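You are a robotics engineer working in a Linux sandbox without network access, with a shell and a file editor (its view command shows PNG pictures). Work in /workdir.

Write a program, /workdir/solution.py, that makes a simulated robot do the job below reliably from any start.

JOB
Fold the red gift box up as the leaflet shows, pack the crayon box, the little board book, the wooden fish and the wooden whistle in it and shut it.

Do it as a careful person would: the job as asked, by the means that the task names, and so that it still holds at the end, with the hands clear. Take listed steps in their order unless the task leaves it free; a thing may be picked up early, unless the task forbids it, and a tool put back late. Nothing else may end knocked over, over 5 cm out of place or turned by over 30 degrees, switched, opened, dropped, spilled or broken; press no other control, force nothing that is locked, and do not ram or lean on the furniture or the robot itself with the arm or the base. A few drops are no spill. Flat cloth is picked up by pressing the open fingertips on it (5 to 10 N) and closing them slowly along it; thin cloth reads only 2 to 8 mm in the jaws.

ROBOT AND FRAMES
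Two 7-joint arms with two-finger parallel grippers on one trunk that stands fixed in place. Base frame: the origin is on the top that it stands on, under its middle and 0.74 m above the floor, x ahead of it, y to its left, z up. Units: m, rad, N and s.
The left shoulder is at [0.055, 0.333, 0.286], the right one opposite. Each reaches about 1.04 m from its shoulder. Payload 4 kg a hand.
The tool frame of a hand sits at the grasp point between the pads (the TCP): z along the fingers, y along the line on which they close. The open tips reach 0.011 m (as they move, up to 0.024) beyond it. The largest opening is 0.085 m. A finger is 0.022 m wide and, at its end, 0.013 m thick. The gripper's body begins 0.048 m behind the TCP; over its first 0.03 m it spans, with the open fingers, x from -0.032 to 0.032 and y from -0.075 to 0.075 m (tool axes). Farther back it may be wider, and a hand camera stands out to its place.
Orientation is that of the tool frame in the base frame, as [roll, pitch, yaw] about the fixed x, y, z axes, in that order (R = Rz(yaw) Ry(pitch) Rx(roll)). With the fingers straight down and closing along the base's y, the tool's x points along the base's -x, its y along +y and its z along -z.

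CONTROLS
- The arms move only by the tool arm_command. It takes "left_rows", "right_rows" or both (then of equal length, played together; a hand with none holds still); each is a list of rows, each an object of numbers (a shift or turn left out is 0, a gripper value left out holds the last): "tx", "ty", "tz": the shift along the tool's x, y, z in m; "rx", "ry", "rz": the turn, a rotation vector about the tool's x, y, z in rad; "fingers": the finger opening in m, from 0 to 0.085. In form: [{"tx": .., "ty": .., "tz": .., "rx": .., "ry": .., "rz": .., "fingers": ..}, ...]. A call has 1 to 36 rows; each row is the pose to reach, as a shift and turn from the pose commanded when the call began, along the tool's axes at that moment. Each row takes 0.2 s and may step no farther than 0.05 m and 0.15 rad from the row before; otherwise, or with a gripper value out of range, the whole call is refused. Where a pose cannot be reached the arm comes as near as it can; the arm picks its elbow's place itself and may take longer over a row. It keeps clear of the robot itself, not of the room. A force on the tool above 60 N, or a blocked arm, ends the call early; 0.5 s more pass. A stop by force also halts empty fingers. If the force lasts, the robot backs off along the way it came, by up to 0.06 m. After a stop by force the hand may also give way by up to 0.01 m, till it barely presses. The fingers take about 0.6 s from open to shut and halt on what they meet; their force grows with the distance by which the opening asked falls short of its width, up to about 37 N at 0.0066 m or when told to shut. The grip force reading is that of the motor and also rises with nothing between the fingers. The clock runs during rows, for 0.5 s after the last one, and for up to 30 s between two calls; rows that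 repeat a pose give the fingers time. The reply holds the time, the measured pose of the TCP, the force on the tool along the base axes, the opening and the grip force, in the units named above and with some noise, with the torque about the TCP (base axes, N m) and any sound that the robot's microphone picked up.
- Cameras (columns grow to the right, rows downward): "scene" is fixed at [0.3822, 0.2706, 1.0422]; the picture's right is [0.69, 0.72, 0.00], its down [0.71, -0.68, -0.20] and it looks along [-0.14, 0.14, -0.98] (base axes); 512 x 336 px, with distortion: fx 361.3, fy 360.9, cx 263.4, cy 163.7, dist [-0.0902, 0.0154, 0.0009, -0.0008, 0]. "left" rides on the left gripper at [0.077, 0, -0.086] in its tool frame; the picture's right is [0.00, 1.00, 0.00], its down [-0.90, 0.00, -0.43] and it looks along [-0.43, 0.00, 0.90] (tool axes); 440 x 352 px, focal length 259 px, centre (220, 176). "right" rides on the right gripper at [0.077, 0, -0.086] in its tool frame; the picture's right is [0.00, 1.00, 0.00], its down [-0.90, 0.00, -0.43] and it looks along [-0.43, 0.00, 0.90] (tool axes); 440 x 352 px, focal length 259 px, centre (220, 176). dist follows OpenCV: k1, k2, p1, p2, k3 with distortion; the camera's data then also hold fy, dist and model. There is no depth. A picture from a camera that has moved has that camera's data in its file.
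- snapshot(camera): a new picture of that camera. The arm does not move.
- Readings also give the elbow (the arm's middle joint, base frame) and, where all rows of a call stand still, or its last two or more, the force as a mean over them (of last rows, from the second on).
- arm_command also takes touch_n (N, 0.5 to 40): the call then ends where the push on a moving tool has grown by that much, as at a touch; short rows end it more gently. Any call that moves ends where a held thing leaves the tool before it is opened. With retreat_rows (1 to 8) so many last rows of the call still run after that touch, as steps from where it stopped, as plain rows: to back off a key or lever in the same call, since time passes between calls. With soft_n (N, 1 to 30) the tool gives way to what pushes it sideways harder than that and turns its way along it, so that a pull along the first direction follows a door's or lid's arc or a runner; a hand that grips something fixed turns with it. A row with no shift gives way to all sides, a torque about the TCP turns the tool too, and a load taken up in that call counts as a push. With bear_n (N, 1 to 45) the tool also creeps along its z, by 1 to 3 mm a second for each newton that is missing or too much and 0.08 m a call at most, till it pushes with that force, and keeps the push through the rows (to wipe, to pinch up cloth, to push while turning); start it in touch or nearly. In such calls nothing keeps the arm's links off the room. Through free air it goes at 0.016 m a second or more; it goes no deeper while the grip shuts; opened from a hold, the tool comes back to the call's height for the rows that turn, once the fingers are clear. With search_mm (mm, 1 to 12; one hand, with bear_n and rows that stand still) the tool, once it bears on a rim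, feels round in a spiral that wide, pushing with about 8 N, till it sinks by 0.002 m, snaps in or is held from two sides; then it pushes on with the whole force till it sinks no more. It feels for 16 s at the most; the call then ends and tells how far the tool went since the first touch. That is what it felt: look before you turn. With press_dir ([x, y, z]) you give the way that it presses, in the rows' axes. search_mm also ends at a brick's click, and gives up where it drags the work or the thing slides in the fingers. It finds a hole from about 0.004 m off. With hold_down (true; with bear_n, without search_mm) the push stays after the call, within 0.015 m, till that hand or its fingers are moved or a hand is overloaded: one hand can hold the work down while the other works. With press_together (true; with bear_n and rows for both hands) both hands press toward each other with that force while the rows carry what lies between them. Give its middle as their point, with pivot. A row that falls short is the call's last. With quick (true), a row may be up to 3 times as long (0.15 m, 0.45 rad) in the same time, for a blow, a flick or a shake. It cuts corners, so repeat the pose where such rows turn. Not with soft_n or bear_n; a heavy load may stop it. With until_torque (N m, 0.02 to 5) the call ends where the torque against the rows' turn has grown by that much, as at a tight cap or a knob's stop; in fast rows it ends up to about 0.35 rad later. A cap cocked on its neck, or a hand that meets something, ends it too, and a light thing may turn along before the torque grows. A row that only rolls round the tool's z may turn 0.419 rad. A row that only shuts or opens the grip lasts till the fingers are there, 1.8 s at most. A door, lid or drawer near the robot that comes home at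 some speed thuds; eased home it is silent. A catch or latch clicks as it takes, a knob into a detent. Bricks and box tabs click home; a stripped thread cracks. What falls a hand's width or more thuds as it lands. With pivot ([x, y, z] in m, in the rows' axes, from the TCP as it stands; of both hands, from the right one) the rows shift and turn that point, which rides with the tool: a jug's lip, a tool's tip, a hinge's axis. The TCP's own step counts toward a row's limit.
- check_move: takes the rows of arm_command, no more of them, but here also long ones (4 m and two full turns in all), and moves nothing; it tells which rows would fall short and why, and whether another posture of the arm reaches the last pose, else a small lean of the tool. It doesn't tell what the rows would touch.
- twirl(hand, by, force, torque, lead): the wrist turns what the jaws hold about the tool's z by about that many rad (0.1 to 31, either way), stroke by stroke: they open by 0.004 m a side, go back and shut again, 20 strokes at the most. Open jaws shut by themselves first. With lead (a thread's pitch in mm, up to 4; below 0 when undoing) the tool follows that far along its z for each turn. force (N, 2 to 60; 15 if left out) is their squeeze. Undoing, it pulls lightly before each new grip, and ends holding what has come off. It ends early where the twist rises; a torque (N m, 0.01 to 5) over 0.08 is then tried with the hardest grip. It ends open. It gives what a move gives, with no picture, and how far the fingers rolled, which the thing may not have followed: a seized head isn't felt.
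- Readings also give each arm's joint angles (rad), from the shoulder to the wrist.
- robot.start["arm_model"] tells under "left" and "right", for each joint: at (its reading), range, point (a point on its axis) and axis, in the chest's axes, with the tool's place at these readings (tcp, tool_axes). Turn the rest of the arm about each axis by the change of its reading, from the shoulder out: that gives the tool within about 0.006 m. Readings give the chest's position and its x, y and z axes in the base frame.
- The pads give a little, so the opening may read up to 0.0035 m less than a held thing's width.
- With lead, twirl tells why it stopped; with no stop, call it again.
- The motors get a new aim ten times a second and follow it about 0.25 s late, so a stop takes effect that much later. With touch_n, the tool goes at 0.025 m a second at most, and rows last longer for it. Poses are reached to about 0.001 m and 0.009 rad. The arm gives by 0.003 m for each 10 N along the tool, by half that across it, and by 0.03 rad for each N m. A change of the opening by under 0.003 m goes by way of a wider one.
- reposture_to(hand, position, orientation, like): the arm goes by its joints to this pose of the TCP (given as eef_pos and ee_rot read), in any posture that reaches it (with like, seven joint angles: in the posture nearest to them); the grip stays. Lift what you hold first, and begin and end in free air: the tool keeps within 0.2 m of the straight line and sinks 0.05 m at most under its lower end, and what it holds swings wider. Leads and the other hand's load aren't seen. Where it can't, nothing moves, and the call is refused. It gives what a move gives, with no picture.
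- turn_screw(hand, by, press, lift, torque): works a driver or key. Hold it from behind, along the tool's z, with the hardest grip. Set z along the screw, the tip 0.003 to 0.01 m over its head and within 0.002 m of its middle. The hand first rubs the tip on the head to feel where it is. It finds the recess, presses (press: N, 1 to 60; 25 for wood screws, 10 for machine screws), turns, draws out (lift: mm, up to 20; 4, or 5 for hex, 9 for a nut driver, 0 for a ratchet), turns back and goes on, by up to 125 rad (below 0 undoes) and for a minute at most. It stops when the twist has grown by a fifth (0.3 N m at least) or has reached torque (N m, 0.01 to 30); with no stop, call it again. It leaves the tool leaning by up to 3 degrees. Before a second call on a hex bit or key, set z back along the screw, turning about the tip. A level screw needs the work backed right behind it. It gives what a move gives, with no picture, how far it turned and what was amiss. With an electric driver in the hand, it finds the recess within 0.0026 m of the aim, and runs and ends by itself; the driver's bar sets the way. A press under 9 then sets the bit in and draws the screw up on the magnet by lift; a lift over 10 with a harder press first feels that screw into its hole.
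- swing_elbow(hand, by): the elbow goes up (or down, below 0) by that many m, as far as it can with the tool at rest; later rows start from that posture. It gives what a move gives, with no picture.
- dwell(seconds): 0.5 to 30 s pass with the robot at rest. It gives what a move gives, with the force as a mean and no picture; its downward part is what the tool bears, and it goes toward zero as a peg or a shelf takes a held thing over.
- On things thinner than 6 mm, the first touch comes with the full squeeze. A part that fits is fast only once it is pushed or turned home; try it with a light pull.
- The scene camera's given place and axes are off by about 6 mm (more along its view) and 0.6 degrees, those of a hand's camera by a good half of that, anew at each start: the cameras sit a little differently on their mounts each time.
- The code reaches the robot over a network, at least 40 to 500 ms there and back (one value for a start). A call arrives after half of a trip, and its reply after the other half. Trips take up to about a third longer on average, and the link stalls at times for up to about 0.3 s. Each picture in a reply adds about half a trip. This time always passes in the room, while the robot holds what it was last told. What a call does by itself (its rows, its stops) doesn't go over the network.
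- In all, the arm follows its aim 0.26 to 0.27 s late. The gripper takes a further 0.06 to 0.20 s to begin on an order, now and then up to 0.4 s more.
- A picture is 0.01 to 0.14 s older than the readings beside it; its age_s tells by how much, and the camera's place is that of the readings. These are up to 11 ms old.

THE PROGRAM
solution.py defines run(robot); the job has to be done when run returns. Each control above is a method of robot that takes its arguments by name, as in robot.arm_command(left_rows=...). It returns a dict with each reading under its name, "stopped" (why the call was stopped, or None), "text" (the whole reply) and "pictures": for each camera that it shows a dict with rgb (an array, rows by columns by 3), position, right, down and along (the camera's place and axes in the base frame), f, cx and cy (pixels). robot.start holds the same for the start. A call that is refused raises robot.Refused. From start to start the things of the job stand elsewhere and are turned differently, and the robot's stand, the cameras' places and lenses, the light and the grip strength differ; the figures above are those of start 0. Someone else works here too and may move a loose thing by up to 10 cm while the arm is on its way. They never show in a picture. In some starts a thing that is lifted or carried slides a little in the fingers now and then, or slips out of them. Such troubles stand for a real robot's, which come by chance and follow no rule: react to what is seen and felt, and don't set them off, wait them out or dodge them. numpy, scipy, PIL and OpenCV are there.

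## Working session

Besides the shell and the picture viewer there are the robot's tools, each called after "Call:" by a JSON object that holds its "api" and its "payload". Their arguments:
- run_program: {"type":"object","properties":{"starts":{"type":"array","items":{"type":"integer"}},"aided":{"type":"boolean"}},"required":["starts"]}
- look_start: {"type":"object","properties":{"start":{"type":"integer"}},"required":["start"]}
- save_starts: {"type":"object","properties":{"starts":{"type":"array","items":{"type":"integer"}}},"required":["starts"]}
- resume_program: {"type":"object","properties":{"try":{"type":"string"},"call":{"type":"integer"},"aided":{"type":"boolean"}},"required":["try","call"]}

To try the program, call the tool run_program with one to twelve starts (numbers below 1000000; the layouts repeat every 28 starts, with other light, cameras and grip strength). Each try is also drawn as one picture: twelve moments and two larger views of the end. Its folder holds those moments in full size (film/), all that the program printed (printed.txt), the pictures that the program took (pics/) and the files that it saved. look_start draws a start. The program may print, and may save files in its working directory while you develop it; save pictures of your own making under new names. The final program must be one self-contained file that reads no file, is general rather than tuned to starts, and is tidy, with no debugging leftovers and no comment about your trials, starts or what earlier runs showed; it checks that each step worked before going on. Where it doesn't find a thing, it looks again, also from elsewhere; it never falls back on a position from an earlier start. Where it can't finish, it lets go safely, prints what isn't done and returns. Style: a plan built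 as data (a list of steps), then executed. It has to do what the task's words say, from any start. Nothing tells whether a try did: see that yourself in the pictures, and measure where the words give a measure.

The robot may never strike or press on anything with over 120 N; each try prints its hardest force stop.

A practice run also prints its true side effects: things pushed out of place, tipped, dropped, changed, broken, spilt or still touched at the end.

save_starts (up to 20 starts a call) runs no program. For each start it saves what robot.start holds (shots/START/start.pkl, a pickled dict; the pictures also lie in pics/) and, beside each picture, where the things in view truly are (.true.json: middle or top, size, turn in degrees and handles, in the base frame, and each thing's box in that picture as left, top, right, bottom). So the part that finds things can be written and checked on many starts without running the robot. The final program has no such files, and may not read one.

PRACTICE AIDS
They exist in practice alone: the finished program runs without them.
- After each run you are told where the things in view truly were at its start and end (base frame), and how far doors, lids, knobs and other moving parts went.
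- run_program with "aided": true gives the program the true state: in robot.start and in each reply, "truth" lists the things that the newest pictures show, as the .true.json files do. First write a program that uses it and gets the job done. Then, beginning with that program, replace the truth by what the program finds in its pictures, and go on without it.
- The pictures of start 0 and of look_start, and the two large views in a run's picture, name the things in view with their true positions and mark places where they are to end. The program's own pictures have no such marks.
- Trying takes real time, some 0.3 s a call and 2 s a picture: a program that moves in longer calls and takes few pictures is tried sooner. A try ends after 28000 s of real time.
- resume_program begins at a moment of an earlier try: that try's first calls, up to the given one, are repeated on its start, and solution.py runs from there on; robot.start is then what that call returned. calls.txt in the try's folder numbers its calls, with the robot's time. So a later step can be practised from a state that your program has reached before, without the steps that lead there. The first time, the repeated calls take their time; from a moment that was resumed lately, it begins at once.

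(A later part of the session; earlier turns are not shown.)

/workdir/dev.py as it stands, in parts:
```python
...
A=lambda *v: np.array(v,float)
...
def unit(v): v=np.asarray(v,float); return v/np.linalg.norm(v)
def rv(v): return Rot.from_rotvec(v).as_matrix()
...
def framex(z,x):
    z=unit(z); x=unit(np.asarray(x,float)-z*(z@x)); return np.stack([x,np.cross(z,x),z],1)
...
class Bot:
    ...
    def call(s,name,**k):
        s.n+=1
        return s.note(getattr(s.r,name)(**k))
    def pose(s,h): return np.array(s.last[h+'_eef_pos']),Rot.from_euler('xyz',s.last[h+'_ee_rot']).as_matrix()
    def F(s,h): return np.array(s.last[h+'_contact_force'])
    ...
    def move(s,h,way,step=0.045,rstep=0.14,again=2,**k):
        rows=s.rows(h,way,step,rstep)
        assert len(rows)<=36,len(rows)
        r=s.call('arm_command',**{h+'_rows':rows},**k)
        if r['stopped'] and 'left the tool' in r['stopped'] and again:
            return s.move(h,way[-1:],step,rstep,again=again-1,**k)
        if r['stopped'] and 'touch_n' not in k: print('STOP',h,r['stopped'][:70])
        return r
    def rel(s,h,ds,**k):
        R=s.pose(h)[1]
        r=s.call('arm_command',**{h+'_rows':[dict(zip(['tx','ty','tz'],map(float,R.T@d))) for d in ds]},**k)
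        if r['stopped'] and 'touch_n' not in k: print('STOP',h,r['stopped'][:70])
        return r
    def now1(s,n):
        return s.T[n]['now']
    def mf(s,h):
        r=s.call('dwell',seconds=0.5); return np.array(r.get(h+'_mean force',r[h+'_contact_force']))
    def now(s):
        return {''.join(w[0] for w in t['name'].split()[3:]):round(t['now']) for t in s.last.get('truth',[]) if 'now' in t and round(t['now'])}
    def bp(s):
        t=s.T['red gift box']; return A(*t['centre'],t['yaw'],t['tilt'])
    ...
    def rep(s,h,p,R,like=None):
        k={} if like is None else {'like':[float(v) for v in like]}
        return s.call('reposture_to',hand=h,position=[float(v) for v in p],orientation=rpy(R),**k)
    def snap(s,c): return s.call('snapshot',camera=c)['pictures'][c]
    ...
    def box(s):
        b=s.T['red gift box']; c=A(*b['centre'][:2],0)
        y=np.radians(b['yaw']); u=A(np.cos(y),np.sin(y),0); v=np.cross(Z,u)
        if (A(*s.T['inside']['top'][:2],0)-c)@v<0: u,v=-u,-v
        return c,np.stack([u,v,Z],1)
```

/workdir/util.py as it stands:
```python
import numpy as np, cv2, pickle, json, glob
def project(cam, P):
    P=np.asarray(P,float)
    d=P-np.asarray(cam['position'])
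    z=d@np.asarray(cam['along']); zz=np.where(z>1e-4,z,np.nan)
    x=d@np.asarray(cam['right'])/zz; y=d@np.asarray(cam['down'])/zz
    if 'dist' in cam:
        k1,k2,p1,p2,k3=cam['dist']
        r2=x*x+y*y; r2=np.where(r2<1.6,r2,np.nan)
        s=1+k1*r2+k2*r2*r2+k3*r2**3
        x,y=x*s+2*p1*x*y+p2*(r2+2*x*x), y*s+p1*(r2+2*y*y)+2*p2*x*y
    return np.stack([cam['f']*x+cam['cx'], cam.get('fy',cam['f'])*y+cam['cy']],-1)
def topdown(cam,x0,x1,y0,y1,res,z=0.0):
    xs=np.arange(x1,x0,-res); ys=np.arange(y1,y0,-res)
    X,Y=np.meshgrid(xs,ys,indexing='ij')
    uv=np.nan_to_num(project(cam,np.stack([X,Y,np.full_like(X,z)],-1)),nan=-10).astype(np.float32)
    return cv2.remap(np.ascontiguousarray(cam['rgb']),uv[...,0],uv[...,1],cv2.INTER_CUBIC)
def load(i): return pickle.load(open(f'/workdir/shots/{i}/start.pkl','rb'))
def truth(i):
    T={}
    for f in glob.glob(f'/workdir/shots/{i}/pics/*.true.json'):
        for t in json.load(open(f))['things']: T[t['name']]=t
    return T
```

Call:
{"api": "run_program", "payload": {"starts": [24], "aided": true}}

```text
start 24: the program ran to its end; ended at 50 s after 38 calls; force stops 0; side effects: gift box is still touched; picture: runs/014_start24/film.png
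truly, at the start (base frame, m): red gift box middle [0.237, -0.106, 0.002], turned 101.0 degrees; crayon box middle [0.267, 0.136, 0.009], turned -35.0 degrees; red gift box inside top [0.234, -0.107, 0.003], turned 101.0 degrees; little board book middle [0.087, 0.101, 0.009], turned -121.0 degrees; wooden fish middle [0.274, 0.302, 0.009], turned 110.0 degrees; wooden whistle middle [-0.005, 0.179, 0.009], turned -171.0 degrees; red gift box front wall middle [0.324, -0.089, 0.002], turned to 0.0 degrees (shut 90.0, open 0.0); red gift box left front ear middle [0.347, -0.207, 0.002], turned to -0.0 degrees (shut 90.0, open 0.0); red gift box right front ear middle [0.299, 0.03, 0.002], turned to -0.0 degrees (shut 90.0, open 0.0); red gift box left outer wall middle [0.263, -0.231, 0.002], turned to -0.0 degrees (shut 90.0, open 0.0); red gift box left wall top middle [0.269, -0.264, 0.002], turned to 0.0 degrees (shut 90.0, open 0.0); red gift box right outer wall middle [0.212, 0.02, 0.002], turned to -0.0 degrees (shut 90.0, open 0.0); red gift box left inner wall middle [0.276, -0.295, 0.002], turned to 0.0 degrees (shut 90.0, open 0.0); red gift box right wall top middle [0.206, 0.052, 0.002], turned to -0.0 degrees (shut 90.0, open 0.0); red gift box back wall middle [0.151, -0.123, 0.002], turned to -0.0 degrees (shut 90.0, open 0.0); red gift box right inner wall middle [0.199, 0.083, 0.002], turned to 0.0 degrees (shut 90.0, open 0.0)
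truly, at the end (base frame, m): red gift box middle [0.236, -0.108, 0.002], turned 100.0 degrees; crayon box middle [0.267, 0.136, 0.009], turned -35.0 degrees; red gift box inside top [0.233, -0.109, 0.003], turned 100.0 degrees; little board book middle [0.087, 0.101, 0.009], turned -121.0 degrees; wooden fish middle [0.274, 0.302, 0.009], turned 110.0 degrees; wooden whistle middle [-0.005, 0.179, 0.009], turned -171.0 degrees; red gift box front wall middle [0.323, -0.092, 0.002], turned to 0.5 degrees (shut 90.0, open 0.0); red gift box right back ear middle [0.129, -0.005, 0.002], turned to 0.1 degrees (shut 90.0, open 0.0); red gift box right outer wall middle [0.213, 0.018, 0.002], turned to 0.1 degrees (shut 90.0, open 0.0); red gift box left front ear middle [0.344, -0.211, 0.002], turned to -0.0 degrees (shut 90.0, open 0.0); red gift box back wall middle [0.149, -0.124, 0.002], turned to 0.1 degrees (shut 90.0, open 0.0); red gift box right wall top middle [0.207, 0.05, 0.002], turned to -0.0 degrees (shut 90.0, open 0.0); red gift box left outer wall middle [0.26, -0.234, 0.002], turned to 0.0 degrees (shut 90.0, open 0.0); red gift box right inner wall middle [0.201, 0.082, 0.002], turned to -0.0 degrees (shut 90.0, open 0.0); red gift box right lid wing middle [0.043, -0.033, 0.002], turned to 0.0 degrees (shut 90.0, open 0.0); red gift box right front ear middle [0.3, 0.027, 0.002], turned to 0.0 degrees (shut 90.0, open 0.0)
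truly, parts that move: red gift box front wall turns from 90 (shut) to 0 (open) degrees: 0 at the start, 0 to 4.4 on the way, 0.5 at the end; red gift box left front ear turns from 90 (shut) to 0 (open) degrees: -0 at the start, -0 to -0 on the way, -0 at the end; red gift box right front ear turns from 90 (shut) to 0 (open) degrees: -0 at the start, -0 to -0 on the way, 0 at the end; red gift box left outer wall turns from 90 (shut) to 0 (open) degrees: -0 at the start, -0 to -0 on the way, 0 at the end; red gift box left wall top turns from 90 (shut) to 0 (open) degrees: 0 at the start, 0 to 0 on the way, 0 at the end; red gift box right outer wall turns from 90 (shut) to 0 (open) degrees: -0 at the start, -0 to 0.1 on the way, 0.1 at the end; red gift box left inner wall turns from 90 (shut) to 0 (open) degrees: 0 at the start, 0 to 0 on the way, 0 at the end; red gift box right wall top turns from 90 (shut) to 0 (open) degrees: -0 at the start, -0 to -0 on the way, -0 at the end
down [ -45.2 -121.7   -0. ] [-1.3  1.3  0.7] -0.0
down [ -45.2 -122.1   -0. ] [0.37 0.47 0.67] -0.0 0.0851
push [ -45.2 -118.3    0.2] [ 0.21 -0.21  0.9 ] -0.0 0.0851
push [ -45.  -117.3   -0.2] [-1.36 -2.32  2.1 ] -0.0 0.0851
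push [ -46.  -116.8   -0.1] [-0.92 -3.86  1.83] -0.0 0.0851
rise [ -46.3 -116.2    0.8] [-1.74 -3.79 -0.01] 0.7 0.0851
rise [ -46.6 -115.8    2.4] [-3.04 -4.81 -0.6 ] 2.3 0.0851
rise [ -46.2 -115.5    4.1] [-2.47 -3.8  -0.64] 3.7 0.0851
rise [ -46.7 -114.9    5. ] [-2.15 -4.21 -1.16] 4.4 0.0851
rise [ -45.2 -113.3    7.2] [-0.14  0.17  0.02] 0.5 0.0851
rise [ -45.3 -113.1    8.5] [-0.3   0.27  0.11] 0.5 0.0851
```

View /workdir/v/a.png

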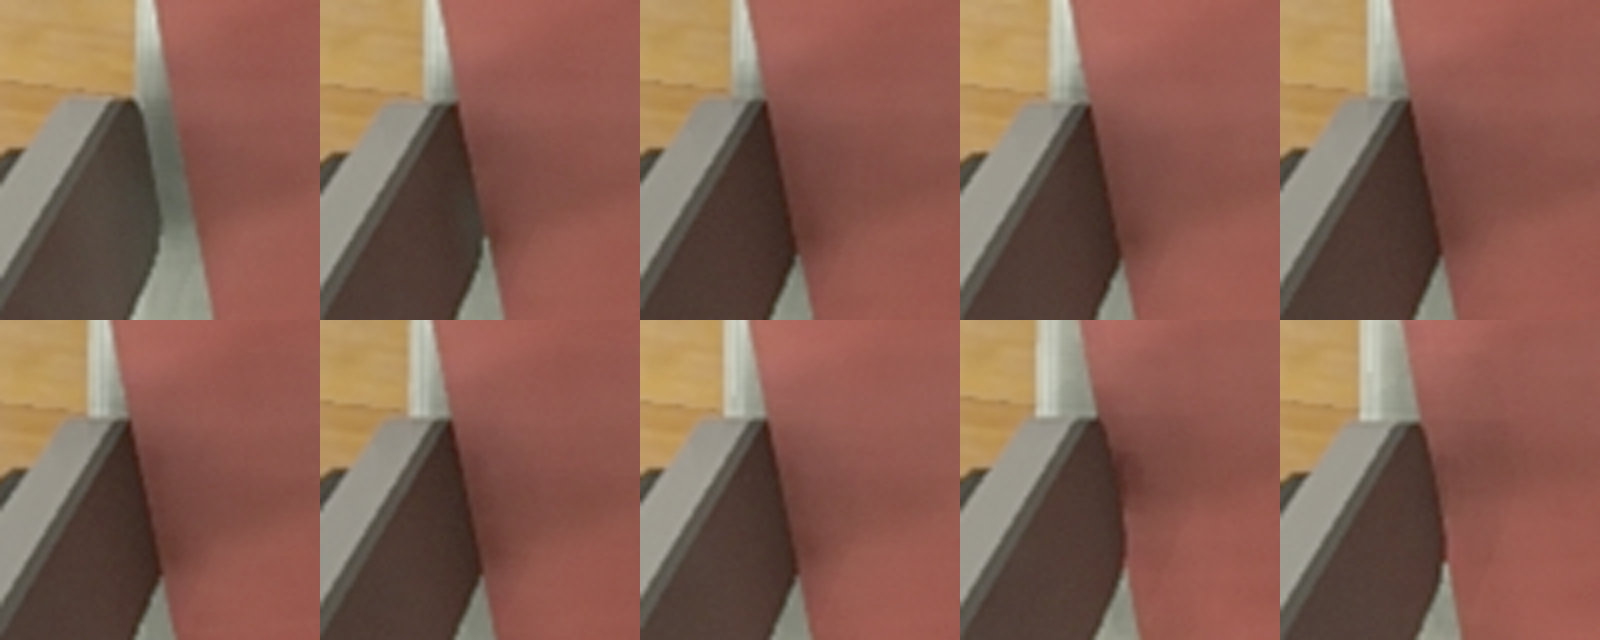

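```bash
cd /workdir; cat > solution.py <<'EOF'
import sys; sys.path.insert(0,'/workdir')
from dev import *
def run(robot):
    b=Bot(robot)
    c,B=b.box(); U,V=B[:,0],B[:,1]
    W=lambda u,v,z: c+B@A(u,v,z)
    Rl=framex(unit(-Z-0.3*V),V)
    pl=W(0.035,0.05,0.003)-0.015*Rl[:,2]
    b.rep('right',W(-0.2,-0.15,0.2),framex(-Z,-U))
    b.rep('left',pl+0.06*Z,Rl); b.move('left',[(pl+0.012*Z,Rl,0.085)])
    b.move('left',[(pl-0.02*Z,Rl)],touch_n=3,step=0.004)
    r=b.move('left',[b.pose('left')]*3,bear_n=35,hold_down=True,press_dir=list(Rl.T@-Z)); print(b.F('left'),b.last['left_torque'],b.pose('left')[0]-pl)
    o,al=0.085,3
    Rr=rv(U*np.radians(al))@framex(-Z,-U)
    sy=np.sign(Rr[:,1]@V)
    tip=Rr@A(0,-sy*o/2,0.011)
    p=W(0.035,-0.119-0.003,0.0)-tip
    b.move('right',[(p+0.06*Z,Rr,o)]); b.move('right',[(p+0.008*Z,Rr,o)])
    b.snap('scene'); b.snap('right')
    b.move('right',[(p-0.01*Z,Rr)],step=0.003,touch_n=2)
    def show(t): 
        f=b.mf('right')
        print(t,(B.T@(b.pose('right')[0]+tip-c)*1000).round(1),(B.T@f).round(1),b.now1('front wall'),b.bp())
    show('down')
    b.rel('right',[0.006*V]); show('push')
    b.rel('right',[0.003*V]); show('push')
    z=0
    for dz in [2,2,2,3,4,5,6,8]:
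        dv=np.sqrt(60**2-z*z)-np.sqrt(60**2-(z+dz)**2); z+=dz
        b.rel('right',[(dz*Z+(dv+0.15)*V)/1000]); show('rise')
EOF
```

```text
(no output)
```

Call:
{"api": "run_program", "payload": {"starts": [24], "aided": true}}

```text
start 24: the program ran to its end; ended at 52 s after 31 calls; force stops 0; side effects: gift box front is still touched; gift box back is still touched; picture: runs/015_start24/film.png
truly, at the start (base frame, m): red gift box middle [0.237, -0.106, 0.002], turned 101.0 degrees; crayon box middle [0.267, 0.136, 0.009], turned -35.0 degrees; red gift box inside top [0.234, -0.107, 0.003], turned 101.0 degrees; little board book middle [0.087, 0.101, 0.009], turned -121.0 degrees; wooden fish middle [0.274, 0.302, 0.009], turned 110.0 degrees; wooden whistle middle [-0.005, 0.179, 0.009], turned -171.0 degrees; red gift box front wall middle [0.324, -0.089, 0.002], turned to 0.0 degrees (shut 90.0, open 0.0); red gift box left front ear middle [0.347, -0.207, 0.002], turned to -0.0 degrees (shut 90.0, open 0.0); red gift box right front ear middle [0.299, 0.03, 0.002], turned to -0.0 degrees (shut 90.0, open 0.0); red gift box left outer wall middle [0.263, -0.231, 0.002], turned to -0.0 degrees (shut 90.0, open 0.0); red gift box left wall top middle [0.269, -0.264, 0.002], turned to 0.0 degrees (shut 90.0, open 0.0); red gift box right outer wall middle [0.212, 0.02, 0.002], turned to -0.0 degrees (shut 90.0, open 0.0); red gift box left inner wall middle [0.276, -0.295, 0.002], turned to 0.0 degrees (shut 90.0, open 0.0); red gift box right wall top middle [0.206, 0.052, 0.002], turned to -0.0 degrees (shut 90.0, open 0.0); red gift box back wall middle [0.151, -0.123, 0.002], turned to -0.0 degrees (shut 90.0, open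 0.0); red gift box right inner wall middle [0.199, 0.083, 0.002], turned to 0.0 degrees (shut 90.0, open 0.0)
truly, at the end (base frame, m): red gift box middle [0.236, -0.107, 0.011], turned 101.0 degrees; crayon box middle [0.267, 0.136, 0.009], turned -35.0 degrees; red gift box inside top [0.232, -0.108, 0.012], turned 101.0 degrees; little board book middle [0.087, 0.101, 0.009], turned -121.0 degrees; wooden fish middle [0.274, 0.302, 0.009], turned 110.0 degrees; wooden whistle middle [-0.005, 0.179, 0.009], turned -171.0 degrees; red gift box front wall middle [0.321, -0.09, 0.028], turned to 6.7 degrees (shut 90.0, open 0.0); red gift box back wall middle [0.15, -0.124, 0.001], turned to 9.3 degrees (shut 90.0, open 0.0); red gift box right front ear middle [0.296, 0.028, 0.028], turned to -0.0 degrees (shut 90.0, open 0.0); red gift box right back ear middle [0.128, -0.005, 0.002], turned to 0.4 degrees (shut 90.0, open 0.0); red gift box right outer wall middle [0.211, 0.019, 0.012], turned to 1.8 degrees (shut 90.0, open 0.0); red gift box lid middle [0.065, -0.141, 0.002], turned to -0.0 degrees (shut 90.0, open 0.0); red gift box right wall top middle [0.204, 0.051, 0.013], turned to -0.0 degrees (shut 90.0, open 0.0); red gift box right lid wing middle [0.043, -0.035, 0.002], turned to 0.0 degrees (shut 90.0, open 0.0); red gift box left front ear middle [0.344, -0.209, 0.028], turned to -0.0 degrees (shut 90.0, open 0.0); red gift box left back ear middle [0.175, -0.243, 0.002], turned to 0.0 degrees (shut 90.0, open 0.0)
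truly, parts that move: red gift box front wall turns from 90 (shut) to 0 (open) degrees: 0 at the start, 0 to 6.7 on the way, 6.7 at the end; red gift box left front ear turns from 90 (shut) to 0 (open) degrees: -0 at the start, -0 to -0 on the way, -0 at the end; red gift box right front ear turns from 90 (shut) to 0 (open) degrees: -0 at the start, -0 to -0 on the way, -0 at the end; red gift box left outer wall turns from 90 (shut) to 0 (open) degrees: -0 at the start, -0 to -0 on the way, -0 at the end; red gift box left wall top turns from 90 (shut) to 0 (open) degrees: 0 at the start, 0 to 0 on the way, 0 at the end; red gift box right outer wall turns from 90 (shut) to 0 (open) degrees: -0 at the start, -0 to 1.8 on the way, 1.8 at the end; red gift box left inner wall turns from 90 (shut) to 0 (open) degrees: 0 at the start, 0 to 0 on the way, 0 at the end; red gift box right wall top turns from 90 (shut) to 0 (open) degrees: -0 at the start, -0 to -0 on the way, -0 at the end
[-1.5  6.2 33.3] [0.31, 0.31, 0.04] [-0.0001 -0.0009 -0.0018]
down [  34.8 -123.3    0.4] [0.  0.2 0.3] -0.0 [  0.238  -0.106   0.002 101.      0.   ]
push [  35.5 -117.9   -0. ] [-0.1 -1.5  1.8] -0.0 [  0.238  -0.106   0.002 101.      0.   ]
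push [  35.5 -117.6   -0.1] [-0.3 -5.8  1. ] -0.0 [  0.237  -0.106   0.002 101.      0.   ]
rise [  35.3 -117.4    1.9] [ 0.1 -5.7 -0.2] -0.0 [  0.237  -0.106   0.002 101.      1.   ]
rise [  34.9 -117.3    3.5] [-0.1 -5.8 -0.2] 0.0 [  0.237  -0.106   0.003 101.      1.   ]
rise [  35.1 -117.     5.9] [ 0.2 -7.  -0.1] 0.2 [  0.237  -0.106   0.004 101.      2.   ]
rise [  34.7 -116.9    9.7] [ 0.4 -7.5 -0.2] 0.9 [  0.237  -0.107   0.005 101.      3.   ]
rise [  34.8 -116.3   13.4] [ 1.1 -8.4 -0.1] 1.6 [  0.237  -0.107   0.006 101.      4.   ]
rise [  34.7 -115.8   18.7] [ 0.2 -8.4  0.7] 2.5 [  0.237  -0.107   0.007 101.      5.   ]
rise [  34.7 -114.7   25.3] [ -0.3 -10.5   0.6] 3.8 [  0.237  -0.107   0.009 101.      7.   ]
rise [  34.5 -112.4   34. ] [  0.  -13.9   1.7] 6.7 [  0.236  -0.107   0.011 101.      9.   ]
```

```bash
cd /workdir; cat > solution.py <<'EOF'
import sys; sys.path.insert(0,'/workdir')
from dev import *
def run(robot):
    b=Bot(robot)
    c,B=b.box(); U,V=B[:,0],B[:,1]
    W=lambda u,v,z: c+B@A(u,v,z)
    Rl=framex(unit(-Z-0.45*V),V)
    pl=W(0.035,0.03,0.003)-Rl@A(0.011,0,0.011)
    b.rep('right',W(-0.2,-0.15,0.2),framex(-Z,-U))
    b.rep('left',pl+0.06*Z,Rl); b.move('left',[(pl+0.012*Z,Rl,0.085)])
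    b.move('left',[(pl-0.02*Z,Rl)],touch_n=3,step=0.004)
    r=b.move('left',[b.pose('left')]*3,bear_n=30,hold_down=True,press_dir=list(Rl.T@-Z))
    o,al=0.085,3
    Rr=rv(U*np.radians(al))@framex(-Z,-U)
    sy=np.sign(Rr[:,1]@V)
    tip=Rr@A(0,-sy*o/2,0.011)
    p=W(0.035,-0.119-0.003,0.0)-tip
    b.move('right',[(p+0.06*Z,Rr,o)]); b.move('right',[(p+0.008*Z,Rr,o)])
    b.snap('scene'); b.snap('right')
    b.move('right',[(p-0.01*Z,Rr)],step=0.003,touch_n=2)
    def show(t): 
        f=b.mf('right')
        print(t,(B.T@(b.pose('right')[0]+tip-c)*1000).round(1),(B.T@f).round(1),b.now1('front wall'),b.bp())
    b.rel('right',[0.009*V]); show('push')
    z=0
    for dz in [4,4,5,6,7,8]:
        dv=np.sqrt(60**2-z*z)-np.sqrt(60**2-(z+dz)**2); z+=dz
        b.rel('right',[(dz*Z+(dv)*V)/1000]); show('rise')
    b.rel('right',[-0.025*V]); show('off')
    b.call('dwell',seconds=5); show('later')
    # shut fingers, side face, leaning out
    b.move('right',[(W(0.035,-0.15,0.12),Rr,0)])
    for amax in [60,90,120,150]:
        def at(a,r=0.045,gap=0.0):
            a=np.radians(a); d=-V*np.cos(a)+Z*np.sin(a); n=V*np.sin(a)+Z*np.cos(a)
            return W(0.035,-0.059,0.002)+r*d-(0.0015+gap)*n
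        def pose(a,gap=0.0):
            t=np.radians(np.interp(a,[0,90,150],[65,25,15])); R=framex(-Z*np.cos(t)+V*np.sin(t),-V)
            return at(a,gap=gap)-R@A(-0.011,0,0.024),R
        a0=max(b.now1('front wall'),32)
        p,R=pose(a0,0.0); p=p-0.02*V
        b.move('right',[(p+0.06*Z,R),(p,R)])
        b.move('right',[pose(a) for a in np.arange(a0,amax+1,10)]+[pose(amax)])
        f=b.mf('right'); print(amax,b.now1('front wall'),(B.T@f).round(1),b.now(),b.bp())
        b.move('right',[pose(a) for a in np.arange(amax,31,-15)]+[(p,R)]); a1=b.now1('front wall')
        b.call('dwell',seconds=8); print('  free',a1,b.now1('front wall'))
        b.move('right',[(p+0.06*Z,R)])
EOF
```

```text
(no output)
```

Call:
{"api": "run_program", "payload": {"starts": [24], "aided": true}}

```text
start 24: the program ran to its end; ended at 124 s after 53 calls; force stops 0; side effects: gift box is still touched; picture: runs/016_start24/film.png
truly, at the start (base frame, m): red gift box middle [0.237, -0.106, 0.002], turned 101.0 degrees; crayon box middle [0.267, 0.136, 0.009], turned -35.0 degrees; red gift box inside top [0.234, -0.107, 0.003], turned 101.0 degrees; little board book middle [0.087, 0.101, 0.009], turned -121.0 degrees; wooden fish middle [0.274, 0.302, 0.009], turned 110.0 degrees; wooden whistle middle [-0.005, 0.179, 0.009], turned -171.0 degrees; red gift box front wall middle [0.324, -0.089, 0.002], turned to 0.0 degrees (shut 90.0, open 0.0); red gift box left front ear middle [0.347, -0.207, 0.002], turned to -0.0 degrees (shut 90.0, open 0.0); red gift box right front ear middle [0.299, 0.03, 0.002], turned to -0.0 degrees (shut 90.0, open 0.0); red gift box left outer wall middle [0.263, -0.231, 0.002], turned to -0.0 degrees (shut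 90.0, open 0.0); red gift box left wall top middle [0.269, -0.264, 0.002], turned to 0.0 degrees (shut 90.0, open 0.0); red gift box right outer wall middle [0.212, 0.02, 0.002], turned to -0.0 degrees (shut 90.0, open 0.0); red gift box left inner wall middle [0.276, -0.295, 0.002], turned to 0.0 degrees (shut 90.0, open 0.0); red gift box right wall top middle [0.206, 0.052, 0.002], turned to -0.0 degrees (shut 90.0, open 0.0); red gift box back wall middle [0.151, -0.123, 0.002], turned to -0.0 degrees (shut 90.0, open 0.0); red gift box right inner wall middle [0.199, 0.083, 0.002], turned to 0.0 degrees (shut 90.0, open 0.0)
truly, at the end (base frame, m): red gift box middle [0.238, -0.107, 0.002], turned 101.0 degrees; crayon box middle [0.267, 0.136, 0.009], turned -35.0 degrees; red gift box inside top [0.234, -0.108, 0.003], turned 101.0 degrees; little board book middle [0.087, 0.101, 0.009], turned -121.0 degrees; wooden fish middle [0.274, 0.302, 0.009], turned 110.0 degrees; wooden whistle middle [-0.005, 0.179, 0.009], turned -171.0 degrees; red gift box back wall middle [0.151, -0.125, 0.002], turned to 0.0 degrees (shut 90.0, open 0.0); red gift box right outer wall middle [0.213, 0.018, 0.002], turned to 0.1 degrees (shut 90.0, open 0.0); red gift box right back ear middle [0.128, -0.006, 0.002], turned to 0.1 degrees (shut 90.0, open 0.0); red gift box front wall middle [0.324, -0.09, 0.002], turned to 0.0 degrees (shut 90.0, open 0.0); red gift box right wall top middle [0.206, 0.05, 0.002], turned to -0.0 degrees (shut 90.0, open 0.0); red gift box right front ear middle [0.299, 0.028, 0.002], turned to 0.0 degrees (shut 90.0, open 0.0); red gift box lid middle [0.066, -0.142, 0.002], turned to -0.0 degrees (shut 90.0, open 0.0); red gift box right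 inner wall middle [0.2, 0.082, 0.002], turned to -0.0 degrees (shut 90.0, open 0.0); red gift box left outer wall middle [0.263, -0.233, 0.002], turned to 0.0 degrees (shut 90.0, open 0.0); red gift box left back ear middle [0.176, -0.243, 0.002], turned to 0.0 degrees (shut 90.0, open 0.0)
truly, parts that move: red gift box front wall turns from 90 (shut) to 0 (open) degrees: 0 at the start, 0 to 11.2 on the way, 0 at the end; red gift box left front ear turns from 90 (shut) to 0 (open) degrees: -0 at the start, -0 to -0 on the way, -0 at the end; red gift box right front ear turns from 90 (shut) to 0 (open) degrees: -0 at the start, -0 to -0 on the way, 0 at the end; red gift box left outer wall turns from 90 (shut) to 0 (open) degrees: -0 at the start, -0 to -0 on the way, 0 at the end; red gift box left wall top turns from 90 (shut) to 0 (open) degrees: 0 at the start, 0 to 0 on the way, 0 at the end; red gift box right outer wall turns from 90 (shut) to 0 (open) degrees: -0 at the start, -0 to 0.1 on the way, 0.1 at the end; red gift box left inner wall turns from 90 (shut) to 0 (open) degrees: 0 at the start, 0 to 0 on the way, 0 at the end; red gift box right wall top turns from 90 (shut) to 0 (open) degrees: -0 at the start, -0 to -0 on the way, -0 at the end
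push [  34.3 -117.5    0.9] [-0.9 -4.7 -0.6] 0.7 [  0.238  -0.106   0.002 101.      0.   ]
rise [  34.3 -117.2    4.1] [-2.4 -5.1 -0.6] 3.8 [  0.238  -0.106   0.002 101.      0.   ]
rise [  34.2 -117.2    7.9] [-1.8 -5.7 -1.9] 7.5 [  0.238  -0.106   0.002 101.      0.   ]
rise [  34.3 -115.9   12. ] [-1.  -5.3 -2.3] 11.2 [  0.237  -0.106   0.002 101.      0.   ]
rise [  34.4 -111.3   18.9] [0.1 0.  0. ] 0.0 [  0.238  -0.106   0.002 101.      0.   ]
rise [  34.3 -107.6   25.6] [ 0.1 -0.1 -0.2] 0.0 [  0.238  -0.106   0.002 101.      0.   ]
rise [  34.4 -102.7   33.8] [-0.2 -0.1  0. ] 0.0 [  0.238  -0.106   0.002 101.      0.   ]
off [  34.2 -128.6   33.9] [ 0.1 -0.1 -0. ] 0.0 [  0.238  -0.106   0.002 101.      0.   ]
later [  34.2 -128.6   33.8] [-0.2  0.  -0.3] 0.0 [  0.238  -0.107   0.002 101.      0.   ]
60 0.0 [-0.   0.2 -0.2] {} [  0.238  -0.107   0.002 101.      0.   ]
  free 0.0 0.0
90 0.0 [-0.2 -0.1  0.1] {} [  0.238  -0.107   0.002 101.      0.   ]
  free 0.0 0.0
120 0.0 [0.  0.2 0.1] {} [  0.238  -0.107   0.002 101.      0.   ]
  free 0.0 0.0
150 0.0 [-0.1 -0.   0. ] {} [  0.238  -0.107   0.002 101.      0.   ]
  free 0.0 0.0
```

```bash
cd /workdir; sed -i 's/b.rel(.right.,\[0.009\*V\]); show/b.rel("right",[0.005*V,0.0145*V]); show/; s/bear_n=30/bear_n=38/; s/    # shut fingers, side face, leaning out/    if b.now1("front wall")<3: return/' solution.py
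```

```text
(no output)
```

Call:
{"api": "run_program", "payload": {"starts": [24], "aided": true}}

```text
start 24: the program ran to its end; ended at 126 s after 53 calls; force stops 0; side effects: gift box is still touched; picture: runs/017_start24/film.png
truly, at the start (base frame, m): red gift box middle [0.237, -0.106, 0.002], turned 101.0 degrees; crayon box middle [0.267, 0.136, 0.009], turned -35.0 degrees; red gift box inside top [0.234, -0.107, 0.003], turned 101.0 degrees; little board book middle [0.087, 0.101, 0.009], turned -121.0 degrees; wooden fish middle [0.274, 0.302, 0.009], turned 110.0 degrees; wooden whistle middle [-0.005, 0.179, 0.009], turned -171.0 degrees; red gift box front wall middle [0.324, -0.089, 0.002], turned to 0.0 degrees (shut 90.0, open 0.0); red gift box left front ear middle [0.347, -0.207, 0.002], turned to -0.0 degrees (shut 90.0, open 0.0); red gift box right front ear middle [0.299, 0.03, 0.002], turned to -0.0 degrees (shut 90.0, open 0.0); red gift box left outer wall middle [0.263, -0.231, 0.002], turned to -0.0 degrees (shut 90.0, open 0.0); red gift box left wall top middle [0.269, -0.264, 0.002], turned to 0.0 degrees (shut 90.0, open 0.0); red gift box right outer wall middle [0.212, 0.02, 0.002], turned to -0.0 degrees (shut 90.0, open 0.0); red gift box left inner wall middle [0.276, -0.295, 0.002], turned to 0.0 degrees (shut 90.0, open 0.0); red gift box right wall top middle [0.206, 0.052, 0.002], turned to -0.0 degrees (shut 90.0, open 0.0); red gift box back wall middle [0.151, -0.123, 0.002], turned to -0.0 degrees (shut 90.0, open 0.0); red gift box right inner wall middle [0.199, 0.083, 0.002], turned to 0.0 degrees (shut 90.0, open 0.0)
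truly, at the end (base frame, m): red gift box middle [0.236, -0.108, 0.002], turned 101.0 degrees; crayon box middle [0.267, 0.136, 0.009], turned -35.0 degrees; red gift box inside top [0.232, -0.109, 0.003], turned 101.0 degrees; little board book middle [0.087, 0.101, 0.009], turned -121.0 degrees; wooden fish middle [0.274, 0.302, 0.009], turned 110.0 degrees; wooden whistle middle [-0.005, 0.179, 0.009], turned -171.0 degrees; red gift box back wall middle [0.149, -0.125, 0.002], turned to 0.1 degrees (shut 90.0, open 0.0); red gift box front wall middle [0.301, -0.095, 0.03], turned to 75.5 degrees (shut 90.0, open 0.0); red gift box right outer wall middle [0.211, 0.018, 0.002], turned to 0.1 degrees (shut 90.0, open 0.0); red gift box right back ear middle [0.127, -0.006, 0.002], turned to 0.1 degrees (shut 90.0, open 0.0); red gift box right front ear middle [0.277, 0.024, 0.029], turned to -0.5 degrees (shut 90.0, open 0.0); red gift box right wall top middle [0.205, 0.05, 0.002], turned to -0.0 degrees (shut 90.0, open 0.0); red gift box lid middle [0.064, -0.143, 0.002], turned to -0.1 degrees (shut 90.0, open 0.0); red gift box right inner wall middle [0.198, 0.081, 0.002], turned to -0.0 degrees (shut 90.0, open 0.0); red gift box left outer wall middle [0.261, -0.233, 0.002], turned to 0.1 degrees (shut 90.0, open 0.0); red gift box left back ear middle [0.175, -0.244, 0.002], turned to 0.0 degrees (shut 90.0, open 0.0)
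truly, parts that move: red gift box front wall turns from 90 (shut) to 0 (open) degrees: 0 at the start, 0 to 141.4 on the way, 75.5 at the end; red gift box left front ear turns from 90 (shut) to 0 (open) degrees: -0 at the start, -13.7 to -0 on the way, -13.7 at the end; red gift box right front ear turns from 90 (shut) to 0 (open) degrees: -0 at the start, -13.7 to -0 on the way, -0.5 at the end; red gift box left outer wall turns from 90 (shut) to 0 (open) degrees: -0 at the start, -0 to 0.2 on the way, 0.1 at the end; red gift box left wall top turns from 90 (shut) to 0 (open) degrees: 0 at the start, 0 to 0 on the way, 0 at the end; red gift box right outer wall turns from 90 (shut) to 0 (open) degrees: -0 at the start, -0 to 0.2 on the way, 0.1 at the end; red gift box left inner wall turns from 90 (shut) to 0 (open) degrees: 0 at the start, 0 to 0 on the way, 0 at the end; red gift box right wall top turns from 90 (shut) to 0 (open) degrees: -0 at the start, -0 to -0 on the way, -0 at the end
push [  36.  -117.     1.9] [ -1.5 -12.7  -0.5] 2.3 [  0.237  -0.106   0.002 101.      0.   ]
rise [  35.9 -116.7    5.5] [ -1.  -12.8  -0.7] 5.8 [  0.237  -0.106   0.002 101.      0.   ]
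rise [  35.9 -115.9    9.2] [ -1.7 -11.6  -1.1] 9.4 [  0.237  -0.106   0.002 101.      0.   ]
rise [  35.5 -114.7   14.2] [ -1.2 -12.1  -1.3] 14.4 [  0.237  -0.106   0.002 101.      0.   ]
rise [  35.7 -112.6   20.5] [ -1.  -11.5  -0.5] 21.0 [  0.237  -0.106   0.002 101.      0.   ]
rise [  35.4 -109.3   27.4] [ -1.4 -10.    0.7] 28.5 [  0.237  -0.107   0.002 101.      0.   ]
rise [  35.3 -103.5   35.8] [-0.9 -8.7  1.8] 38.2 [  0.237  -0.107   0.002 101.      0.   ]
off [  34.6 -122.8   33.7] [-0.   0.1 -0.1] 15.2 [  0.237  -0.107   0.002 101.      0.   ]
later [  34.5 -122.7   33.7] [-0.2  0.  -0.3] 15.2 [  0.237  -0.107   0.002 101.      0.   ]
60 43.0 [ -0.7 -15.9  10.7] {'fw': 43} [  0.237  -0.107   0.002 101.      0.   ]
  free 14.6 13.7
90 62.0 [ -3.1 -15.5  21.9] {'fw': 62} [  0.236  -0.107   0.002 101.      0.   ]
  free 8.8 8.8
120 116.3 [ 0.6 -2.7  2.3] {'fw': 116} [  0.236  -0.108   0.002 101.      0.   ]
  free 61.3 61.3
150 141.4 [-1.  -5.   8.5] {'fw': 141, 'rfe': -14, 'lfe': -14} [  0.236  -0.108   0.002 101.      0.   ]
  free 75.5 75.5
```

```bash
cd /workdir; cat > solution.py <<'EOF'
import sys; sys.path.insert(0,'/workdir')
from dev import *
def run(robot):
    b=Bot(robot)
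    b.snap('scene')
    c,B=b.box(); U,V=B[:,0],B[:,1]
    W=lambda u,v,z: c+B@A(u,v,z)
    def at(a,r=0.045,gap=0.0):
        a=np.radians(a); d=-V*np.cos(a)+Z*np.sin(a); n=V*np.sin(a)+Z*np.cos(a)
        return W(0.035,-0.059,0.002)+r*d-(0.0015+gap)*n
    def pose(a,gap=0.0):
        t=np.radians(np.interp(a,[0,90,150],[65,25,15])); R=framex(-Z*np.cos(t)+V*np.sin(t),-V)
        return at(a,gap=gap)-R@A(-0.011,0,0.024),R
    p,R=pose(60)
    b.move('right',[(p+0.03*Z,R),(p,R)])
    for amax in [160,170,180,188]:
        b.move('right',[pose(a) for a in np.arange(70,amax+1,10)]+[pose(amax)])
        f=b.mf('right'); print(amax,b.now1('front wall'),(B.T@f).round(1),b.now(),b.bp(),[l for l in b.last['text'].split('\n') if 'sound' in l])
        if amax==180:
            im=b.snap('scene')['rgb']; cv2.imwrite('/workdir/v/a.png',cv2.resize(im,None,fx=2,fy=2)[...,::-1])
        b.move('right',[pose(a) for a in np.arange(amax,61,-15)]+[(p,R)]); a1=b.now1('front wall')
        b.call('dwell',seconds=20); print('  free',a1,b.now())
EOF
```

```text
(no output)
```

Call:
{"api": "resume_program", "payload": {"try": "017_start24", "call": 53, "aided": true}}

```text
start 24: the program ran to its end; ended at 234 s after 19 calls; force stops 0; side effects: gift box is still touched; picture: runs/018_start24/film.png
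truly, at the start (base frame, m): red gift box middle [0.237, -0.106, 0.002], turned 101.0 degrees; crayon box middle [0.267, 0.136, 0.009], turned -35.0 degrees; red gift box inside top [0.234, -0.107, 0.003], turned 101.0 degrees; little board book middle [0.087, 0.101, 0.009], turned -121.0 degrees; wooden fish middle [0.274, 0.302, 0.009], turned 110.0 degrees; wooden whistle middle [-0.005, 0.179, 0.009], turned -171.0 degrees; red gift box front wall middle [0.324, -0.089, 0.002], turned to 0.0 degrees (shut 90.0, open 0.0); red gift box left front ear middle [0.347, -0.207, 0.002], turned to -0.0 degrees (shut 90.0, open 0.0); red gift box right front ear middle [0.299, 0.03, 0.002], turned to -0.0 degrees (shut 90.0, open 0.0); red gift box left outer wall middle [0.263, -0.231, 0.002], turned to -0.0 degrees (shut 90.0, open 0.0); red gift box left wall top middle [0.269, -0.264, 0.002], turned to 0.0 degrees (shut 90.0, open 0.0); red gift box right outer wall middle [0.212, 0.02, 0.002], turned to -0.0 degrees (shut 90.0, open 0.0); red gift box left inner wall middle [0.276, -0.295, 0.002], turned to 0.0 degrees (shut 90.0, open 0.0); red gift box right wall top middle [0.206, 0.052, 0.002], turned to -0.0 degrees (shut 90.0, open 0.0); red gift box back wall middle [0.151, -0.123, 0.002], turned to -0.0 degrees (shut 90.0, open 0.0); red gift box right inner wall middle [0.199, 0.083, 0.002], turned to 0.0 degrees (shut 90.0, open 0.0)
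truly, at the end (base frame, m): red gift box middle [0.237, -0.108, 0.002], turned 101.0 degrees; crayon box middle [0.267, 0.136, 0.009], turned -35.0 degrees; red gift box inside top [0.233, -0.109, 0.003], turned 101.0 degrees; little board book middle [0.087, 0.101, 0.009], turned -121.0 degrees; wooden fish middle [0.274, 0.302, 0.009], turned 110.0 degrees; wooden whistle middle [-0.005, 0.179, 0.009], turned -171.0 degrees; red gift box front wall middle [0.292, -0.098, 0.031], turned to 96.1 degrees (shut 90.0, open 0.0); red gift box back wall middle [0.15, -0.126, 0.002], turned to 0.1 degrees (shut 90.0, open 0.0); red gift box right front ear middle [0.287, 0.018, 0.031], turned to -43.9 degrees (shut 90.0, open 0.0); red gift box right outer wall middle [0.212, 0.017, 0.002], turned to 0.2 degrees (shut 90.0, open 0.0); red gift box right back ear middle [0.128, -0.007, 0.002], turned to 0.1 degrees (shut 90.0, open 0.0); red gift box right wall top middle [0.205, 0.049, 0.002], turned to -0.0 degrees (shut 90.0, open 0.0); red gift box left front ear middle [0.332, -0.206, 0.031], turned to -43.9 degrees (shut 90.0, open 0.0); red gift box lid middle [0.065, -0.143, 0.002], turned to -0.1 degrees (shut 90.0, open 0.0); red gift box right inner wall middle [0.199, 0.081, 0.002], turned to -0.0 degrees (shut 90.0, open 0.0); red gift box left outer wall middle [0.262, -0.234, 0.002], turned to 0.1 degrees (shut 90.0, open 0.0)
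truly, parts that move: red gift box front wall turns from 90 (shut) to 0 (open) degrees: 0 at the start, 0 to 162.3 on the way, 96.1 at the end; red gift box left front ear turns from 90 (shut) to 0 (open) degrees: -0 at the start, -78.9 to -0 on the way, -43.9 at the end; red gift box right front ear turns from 90 (shut) to 0 (open) degrees: -0 at the start, -78.9 to -0 on the way, -43.9 at the end; red gift box left outer wall turns from 90 (shut) to 0 (open) degrees: -0 at the start, -0 to 0.7 on the way, 0.1 at the end; red gift box left wall top turns from 90 (shut) to 0 (open) degrees: 0 at the start, 0 to 0 on the way, 0 at the end; red gift box right outer wall turns from 90 (shut) to 0 (open) degrees: -0 at the start, -0 to 0.2 on the way, 0.2 at the end; red gift box left inner wall turns from 90 (shut) to 0 (open) degrees: 0 at the start, 0 to 0 on the way, 0 at the end; red gift box right wall top turns from 90 (shut) to 0 (open) degrees: -0 at the start, -0 to -0 on the way, -0 at the end
160 148.6 [-2.3 -5.8 14.8] {'fw': 149, 'rfe': -34, 'lfe': -34} [  0.236  -0.108   0.002 101.      0.   ] []
  free 83.0 {'fw': 83, 'rfe': -16, 'lfe': -16}
170 160.2 [-2.1 -4.2 15.2] {'fw': 160, 'rfe': -75, 'lfe': -75} [  0.237  -0.108   0.002 101.      0.   ] []
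  free 90.2 {'fw': 90, 'rfe': -37, 'lfe': -37}
180 161.8 [-2.4 -2.5 32. ] {'fw': 162, 'rfe': -79, 'lfe': -79} [  0.237  -0.108   0.002 101.      0.   ] []
  free 94.4 {'fw': 94, 'rfe': -42, 'lfe': -42}
188 162.3 [-5.8 -1.5 46.9] {'fw': 162, 'rfe': -79, 'lfe': -79} [  0.237  -0.108   0.002 101.      0.   ] []
  free 96.1 {'fw': 96, 'rfe': -44, 'lfe': -44}
```

```bash
cd /workdir; python3 - <<'EOF'
s=open('solution.py').read()
i=s.index("    for amax in")
s=s[:i]+'''    for amax,hold in [(135,0),(135,0),(135,0),(135,10),(135,30),(135,90),(146,0),(146,30)]:
        b.move('right',[pose(a) for a in np.arange(70,amax+1,10)]+[pose(amax)])
        s=(amax,hold,b.now1('front wall'),(B.T@b.F('right')).round(1),b.now())
        while hold>0: b.call('dwell',seconds=min(30,hold)); hold-=30
        f=(B.T@b.F('right')).round(1)
        b.move('right',[pose(a) for a in np.arange(amax,61,-15)]+[(p,R)])
        print(*s,f,'  free',b.now1('front wall'))
'''
open('solution.py','w').write(s)
EOF
```

```text
(no output)
```

Call:
{"api": "resume_program", "payload": {"try": "017_start24", "call": 53, "aided": true}}

```text
start 24: the program ran to its end; ended at 322 s after 24 calls; force stops 0; side effects: gift box is still touched; picture: runs/019_start24/film.png
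truly, at the start (base frame, m): red gift box middle [0.237, -0.106, 0.002], turned 101.0 degrees; crayon box middle [0.267, 0.136, 0.009], turned -35.0 degrees; red gift box inside top [0.234, -0.107, 0.003], turned 101.0 degrees; little board book middle [0.087, 0.101, 0.009], turned -121.0 degrees; wooden fish middle [0.274, 0.302, 0.009], turned 110.0 degrees; wooden whistle middle [-0.005, 0.179, 0.009], turned -171.0 degrees; red gift box front wall middle [0.324, -0.089, 0.002], turned to 0.0 degrees (shut 90.0, open 0.0); red gift box left front ear middle [0.347, -0.207, 0.002], turned to -0.0 degrees (shut 90.0, open 0.0); red gift box right front ear middle [0.299, 0.03, 0.002], turned to -0.0 degrees (shut 90.0, open 0.0); red gift box left outer wall middle [0.263, -0.231, 0.002], turned to -0.0 degrees (shut 90.0, open 0.0); red gift box left wall top middle [0.269, -0.264, 0.002], turned to 0.0 degrees (shut 90.0, open 0.0); red gift box right outer wall middle [0.212, 0.02, 0.002], turned to -0.0 degrees (shut 90.0, open 0.0); red gift box left inner wall middle [0.276, -0.295, 0.002], turned to 0.0 degrees (shut 90.0, open 0.0); red gift box right wall top middle [0.206, 0.052, 0.002], turned to -0.0 degrees (shut 90.0, open 0.0); red gift box back wall middle [0.151, -0.123, 0.002], turned to -0.0 degrees (shut 90.0, open 0.0); red gift box right inner wall middle [0.199, 0.083, 0.002], turned to 0.0 degrees (shut 90.0, open 0.0)
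truly, at the end (base frame, m): red gift box middle [0.236, -0.109, 0.002], turned 101.0 degrees; crayon box middle [0.267, 0.136, 0.009], turned -35.0 degrees; red gift box inside top [0.232, -0.11, 0.003], turned 101.0 degrees; little board book middle [0.087, 0.101, 0.009], turned -121.0 degrees; wooden fish middle [0.274, 0.302, 0.009], turned 110.0 degrees; wooden whistle middle [-0.005, 0.179, 0.009], turned -171.0 degrees; red gift box front wall middle [0.298, -0.097, 0.031], turned to 82.3 degrees (shut 90.0, open 0.0); red gift box back wall middle [0.149, -0.126, 0.002], turned to 0.1 degrees (shut 90.0, open 0.0); red gift box right front ear middle [0.274, 0.022, 0.029], turned to -0.6 degrees (shut 90.0, open 0.0); red gift box right outer wall middle [0.211, 0.016, 0.002], turned to 0.1 degrees (shut 90.0, open 0.0); red gift box right back ear middle [0.127, -0.007, 0.002], turned to 0.1 degrees (shut 90.0, open 0.0); red gift box right wall top middle [0.205, 0.049, 0.002], turned to -0.0 degrees (shut 90.0, open 0.0); red gift box lid middle [0.064, -0.143, 0.002], turned to -0.1 degrees (shut 90.0, open 0.0); red gift box right inner wall middle [0.198, 0.08, 0.002], turned to -0.0 degrees (shut 90.0, open 0.0); red gift box left front ear middle [0.322, -0.215, 0.029], turned to -0.6 degrees (shut 90.0, open 0.0); red gift box left outer wall middle [0.261, -0.235, 0.002], turned to 0.1 degrees (shut 90.0, open 0.0)
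truly, parts that move: red gift box front wall turns from 90 (shut) to 0 (open) degrees: 0 at the start, 0 to 139.5 on the way, 82.3 at the end; red gift box left front ear turns from 90 (shut) to 0 (open) degrees: -0 at the start, -9.8 to -0 on the way, -0.6 at the end; red gift box right front ear turns from 90 (shut) to 0 (open) degrees: -0 at the start, -9.8 to -0 on the way, -0.6 at the end; red gift box left outer wall turns from 90 (shut) to 0 (open) degrees: -0 at the start, -0 to 0.1 on the way, 0.1 at the end; red gift box left wall top turns from 90 (shut) to 0 (open) degrees: 0 at the start, 0 to 0 on the way, 0 at the end; red gift box right outer wall turns from 90 (shut) to 0 (open) degrees: -0 at the start, -0 to 0.1 on the way, 0.1 at the end; red gift box left inner wall turns from 90 (shut) to 0 (open) degrees: 0 at the start, 0 to 0 on the way, 0 at the end; red gift box right wall top turns from 90 (shut) to 0 (open) degrees: -0 at the start, -0 to -0 on the way, -0 at the end
135 0 132.6 [-0.5 -2.5  0.7] {'fw': 133, 'rfe': -1, 'lfe': -1} [-0.5 -2.5  0.7]   free 75.1
135 0 133.1 [-0.1 -1.4  0.4] {'fw': 133, 'rfe': -1, 'lfe': -1} [-0.1 -1.4  0.4]   free 75.3
135 0 132.6 [-0.  -2.3  0.9] {'fw': 133, 'rfe': -1, 'lfe': -1} [-0.  -2.3  0.9]   free 75.3
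135 10 132.9 [ 0.5 -3.3  0.5] {'fw': 133, 'rfe': -1, 'lfe': -1} [-0.8 -3.5  2. ]   free 75.5
135 30 133.1 [ 1.7 -2.8  1.1] {'fw': 133, 'rfe': -1, 'lfe': -1} [ 0.2 -1.6  1.9]   free 75.8
135 90 132.0 [ 0.3 -3.1  0.5] {'fw': 132} [-0.3 -2.1  1.7]   free 75.8
146 0 138.5 [-0.8 -3.8  7. ] {'fw': 138, 'rfe': -7, 'lfe': -7} [-0.8 -3.8  7. ]   free 77.7
146 30 138.3 [-0.8 -6.1  6. ] {'fw': 138, 'rfe': -6, 'lfe': -6} [-1.3 -4.3  5.2]   free 82.3
```

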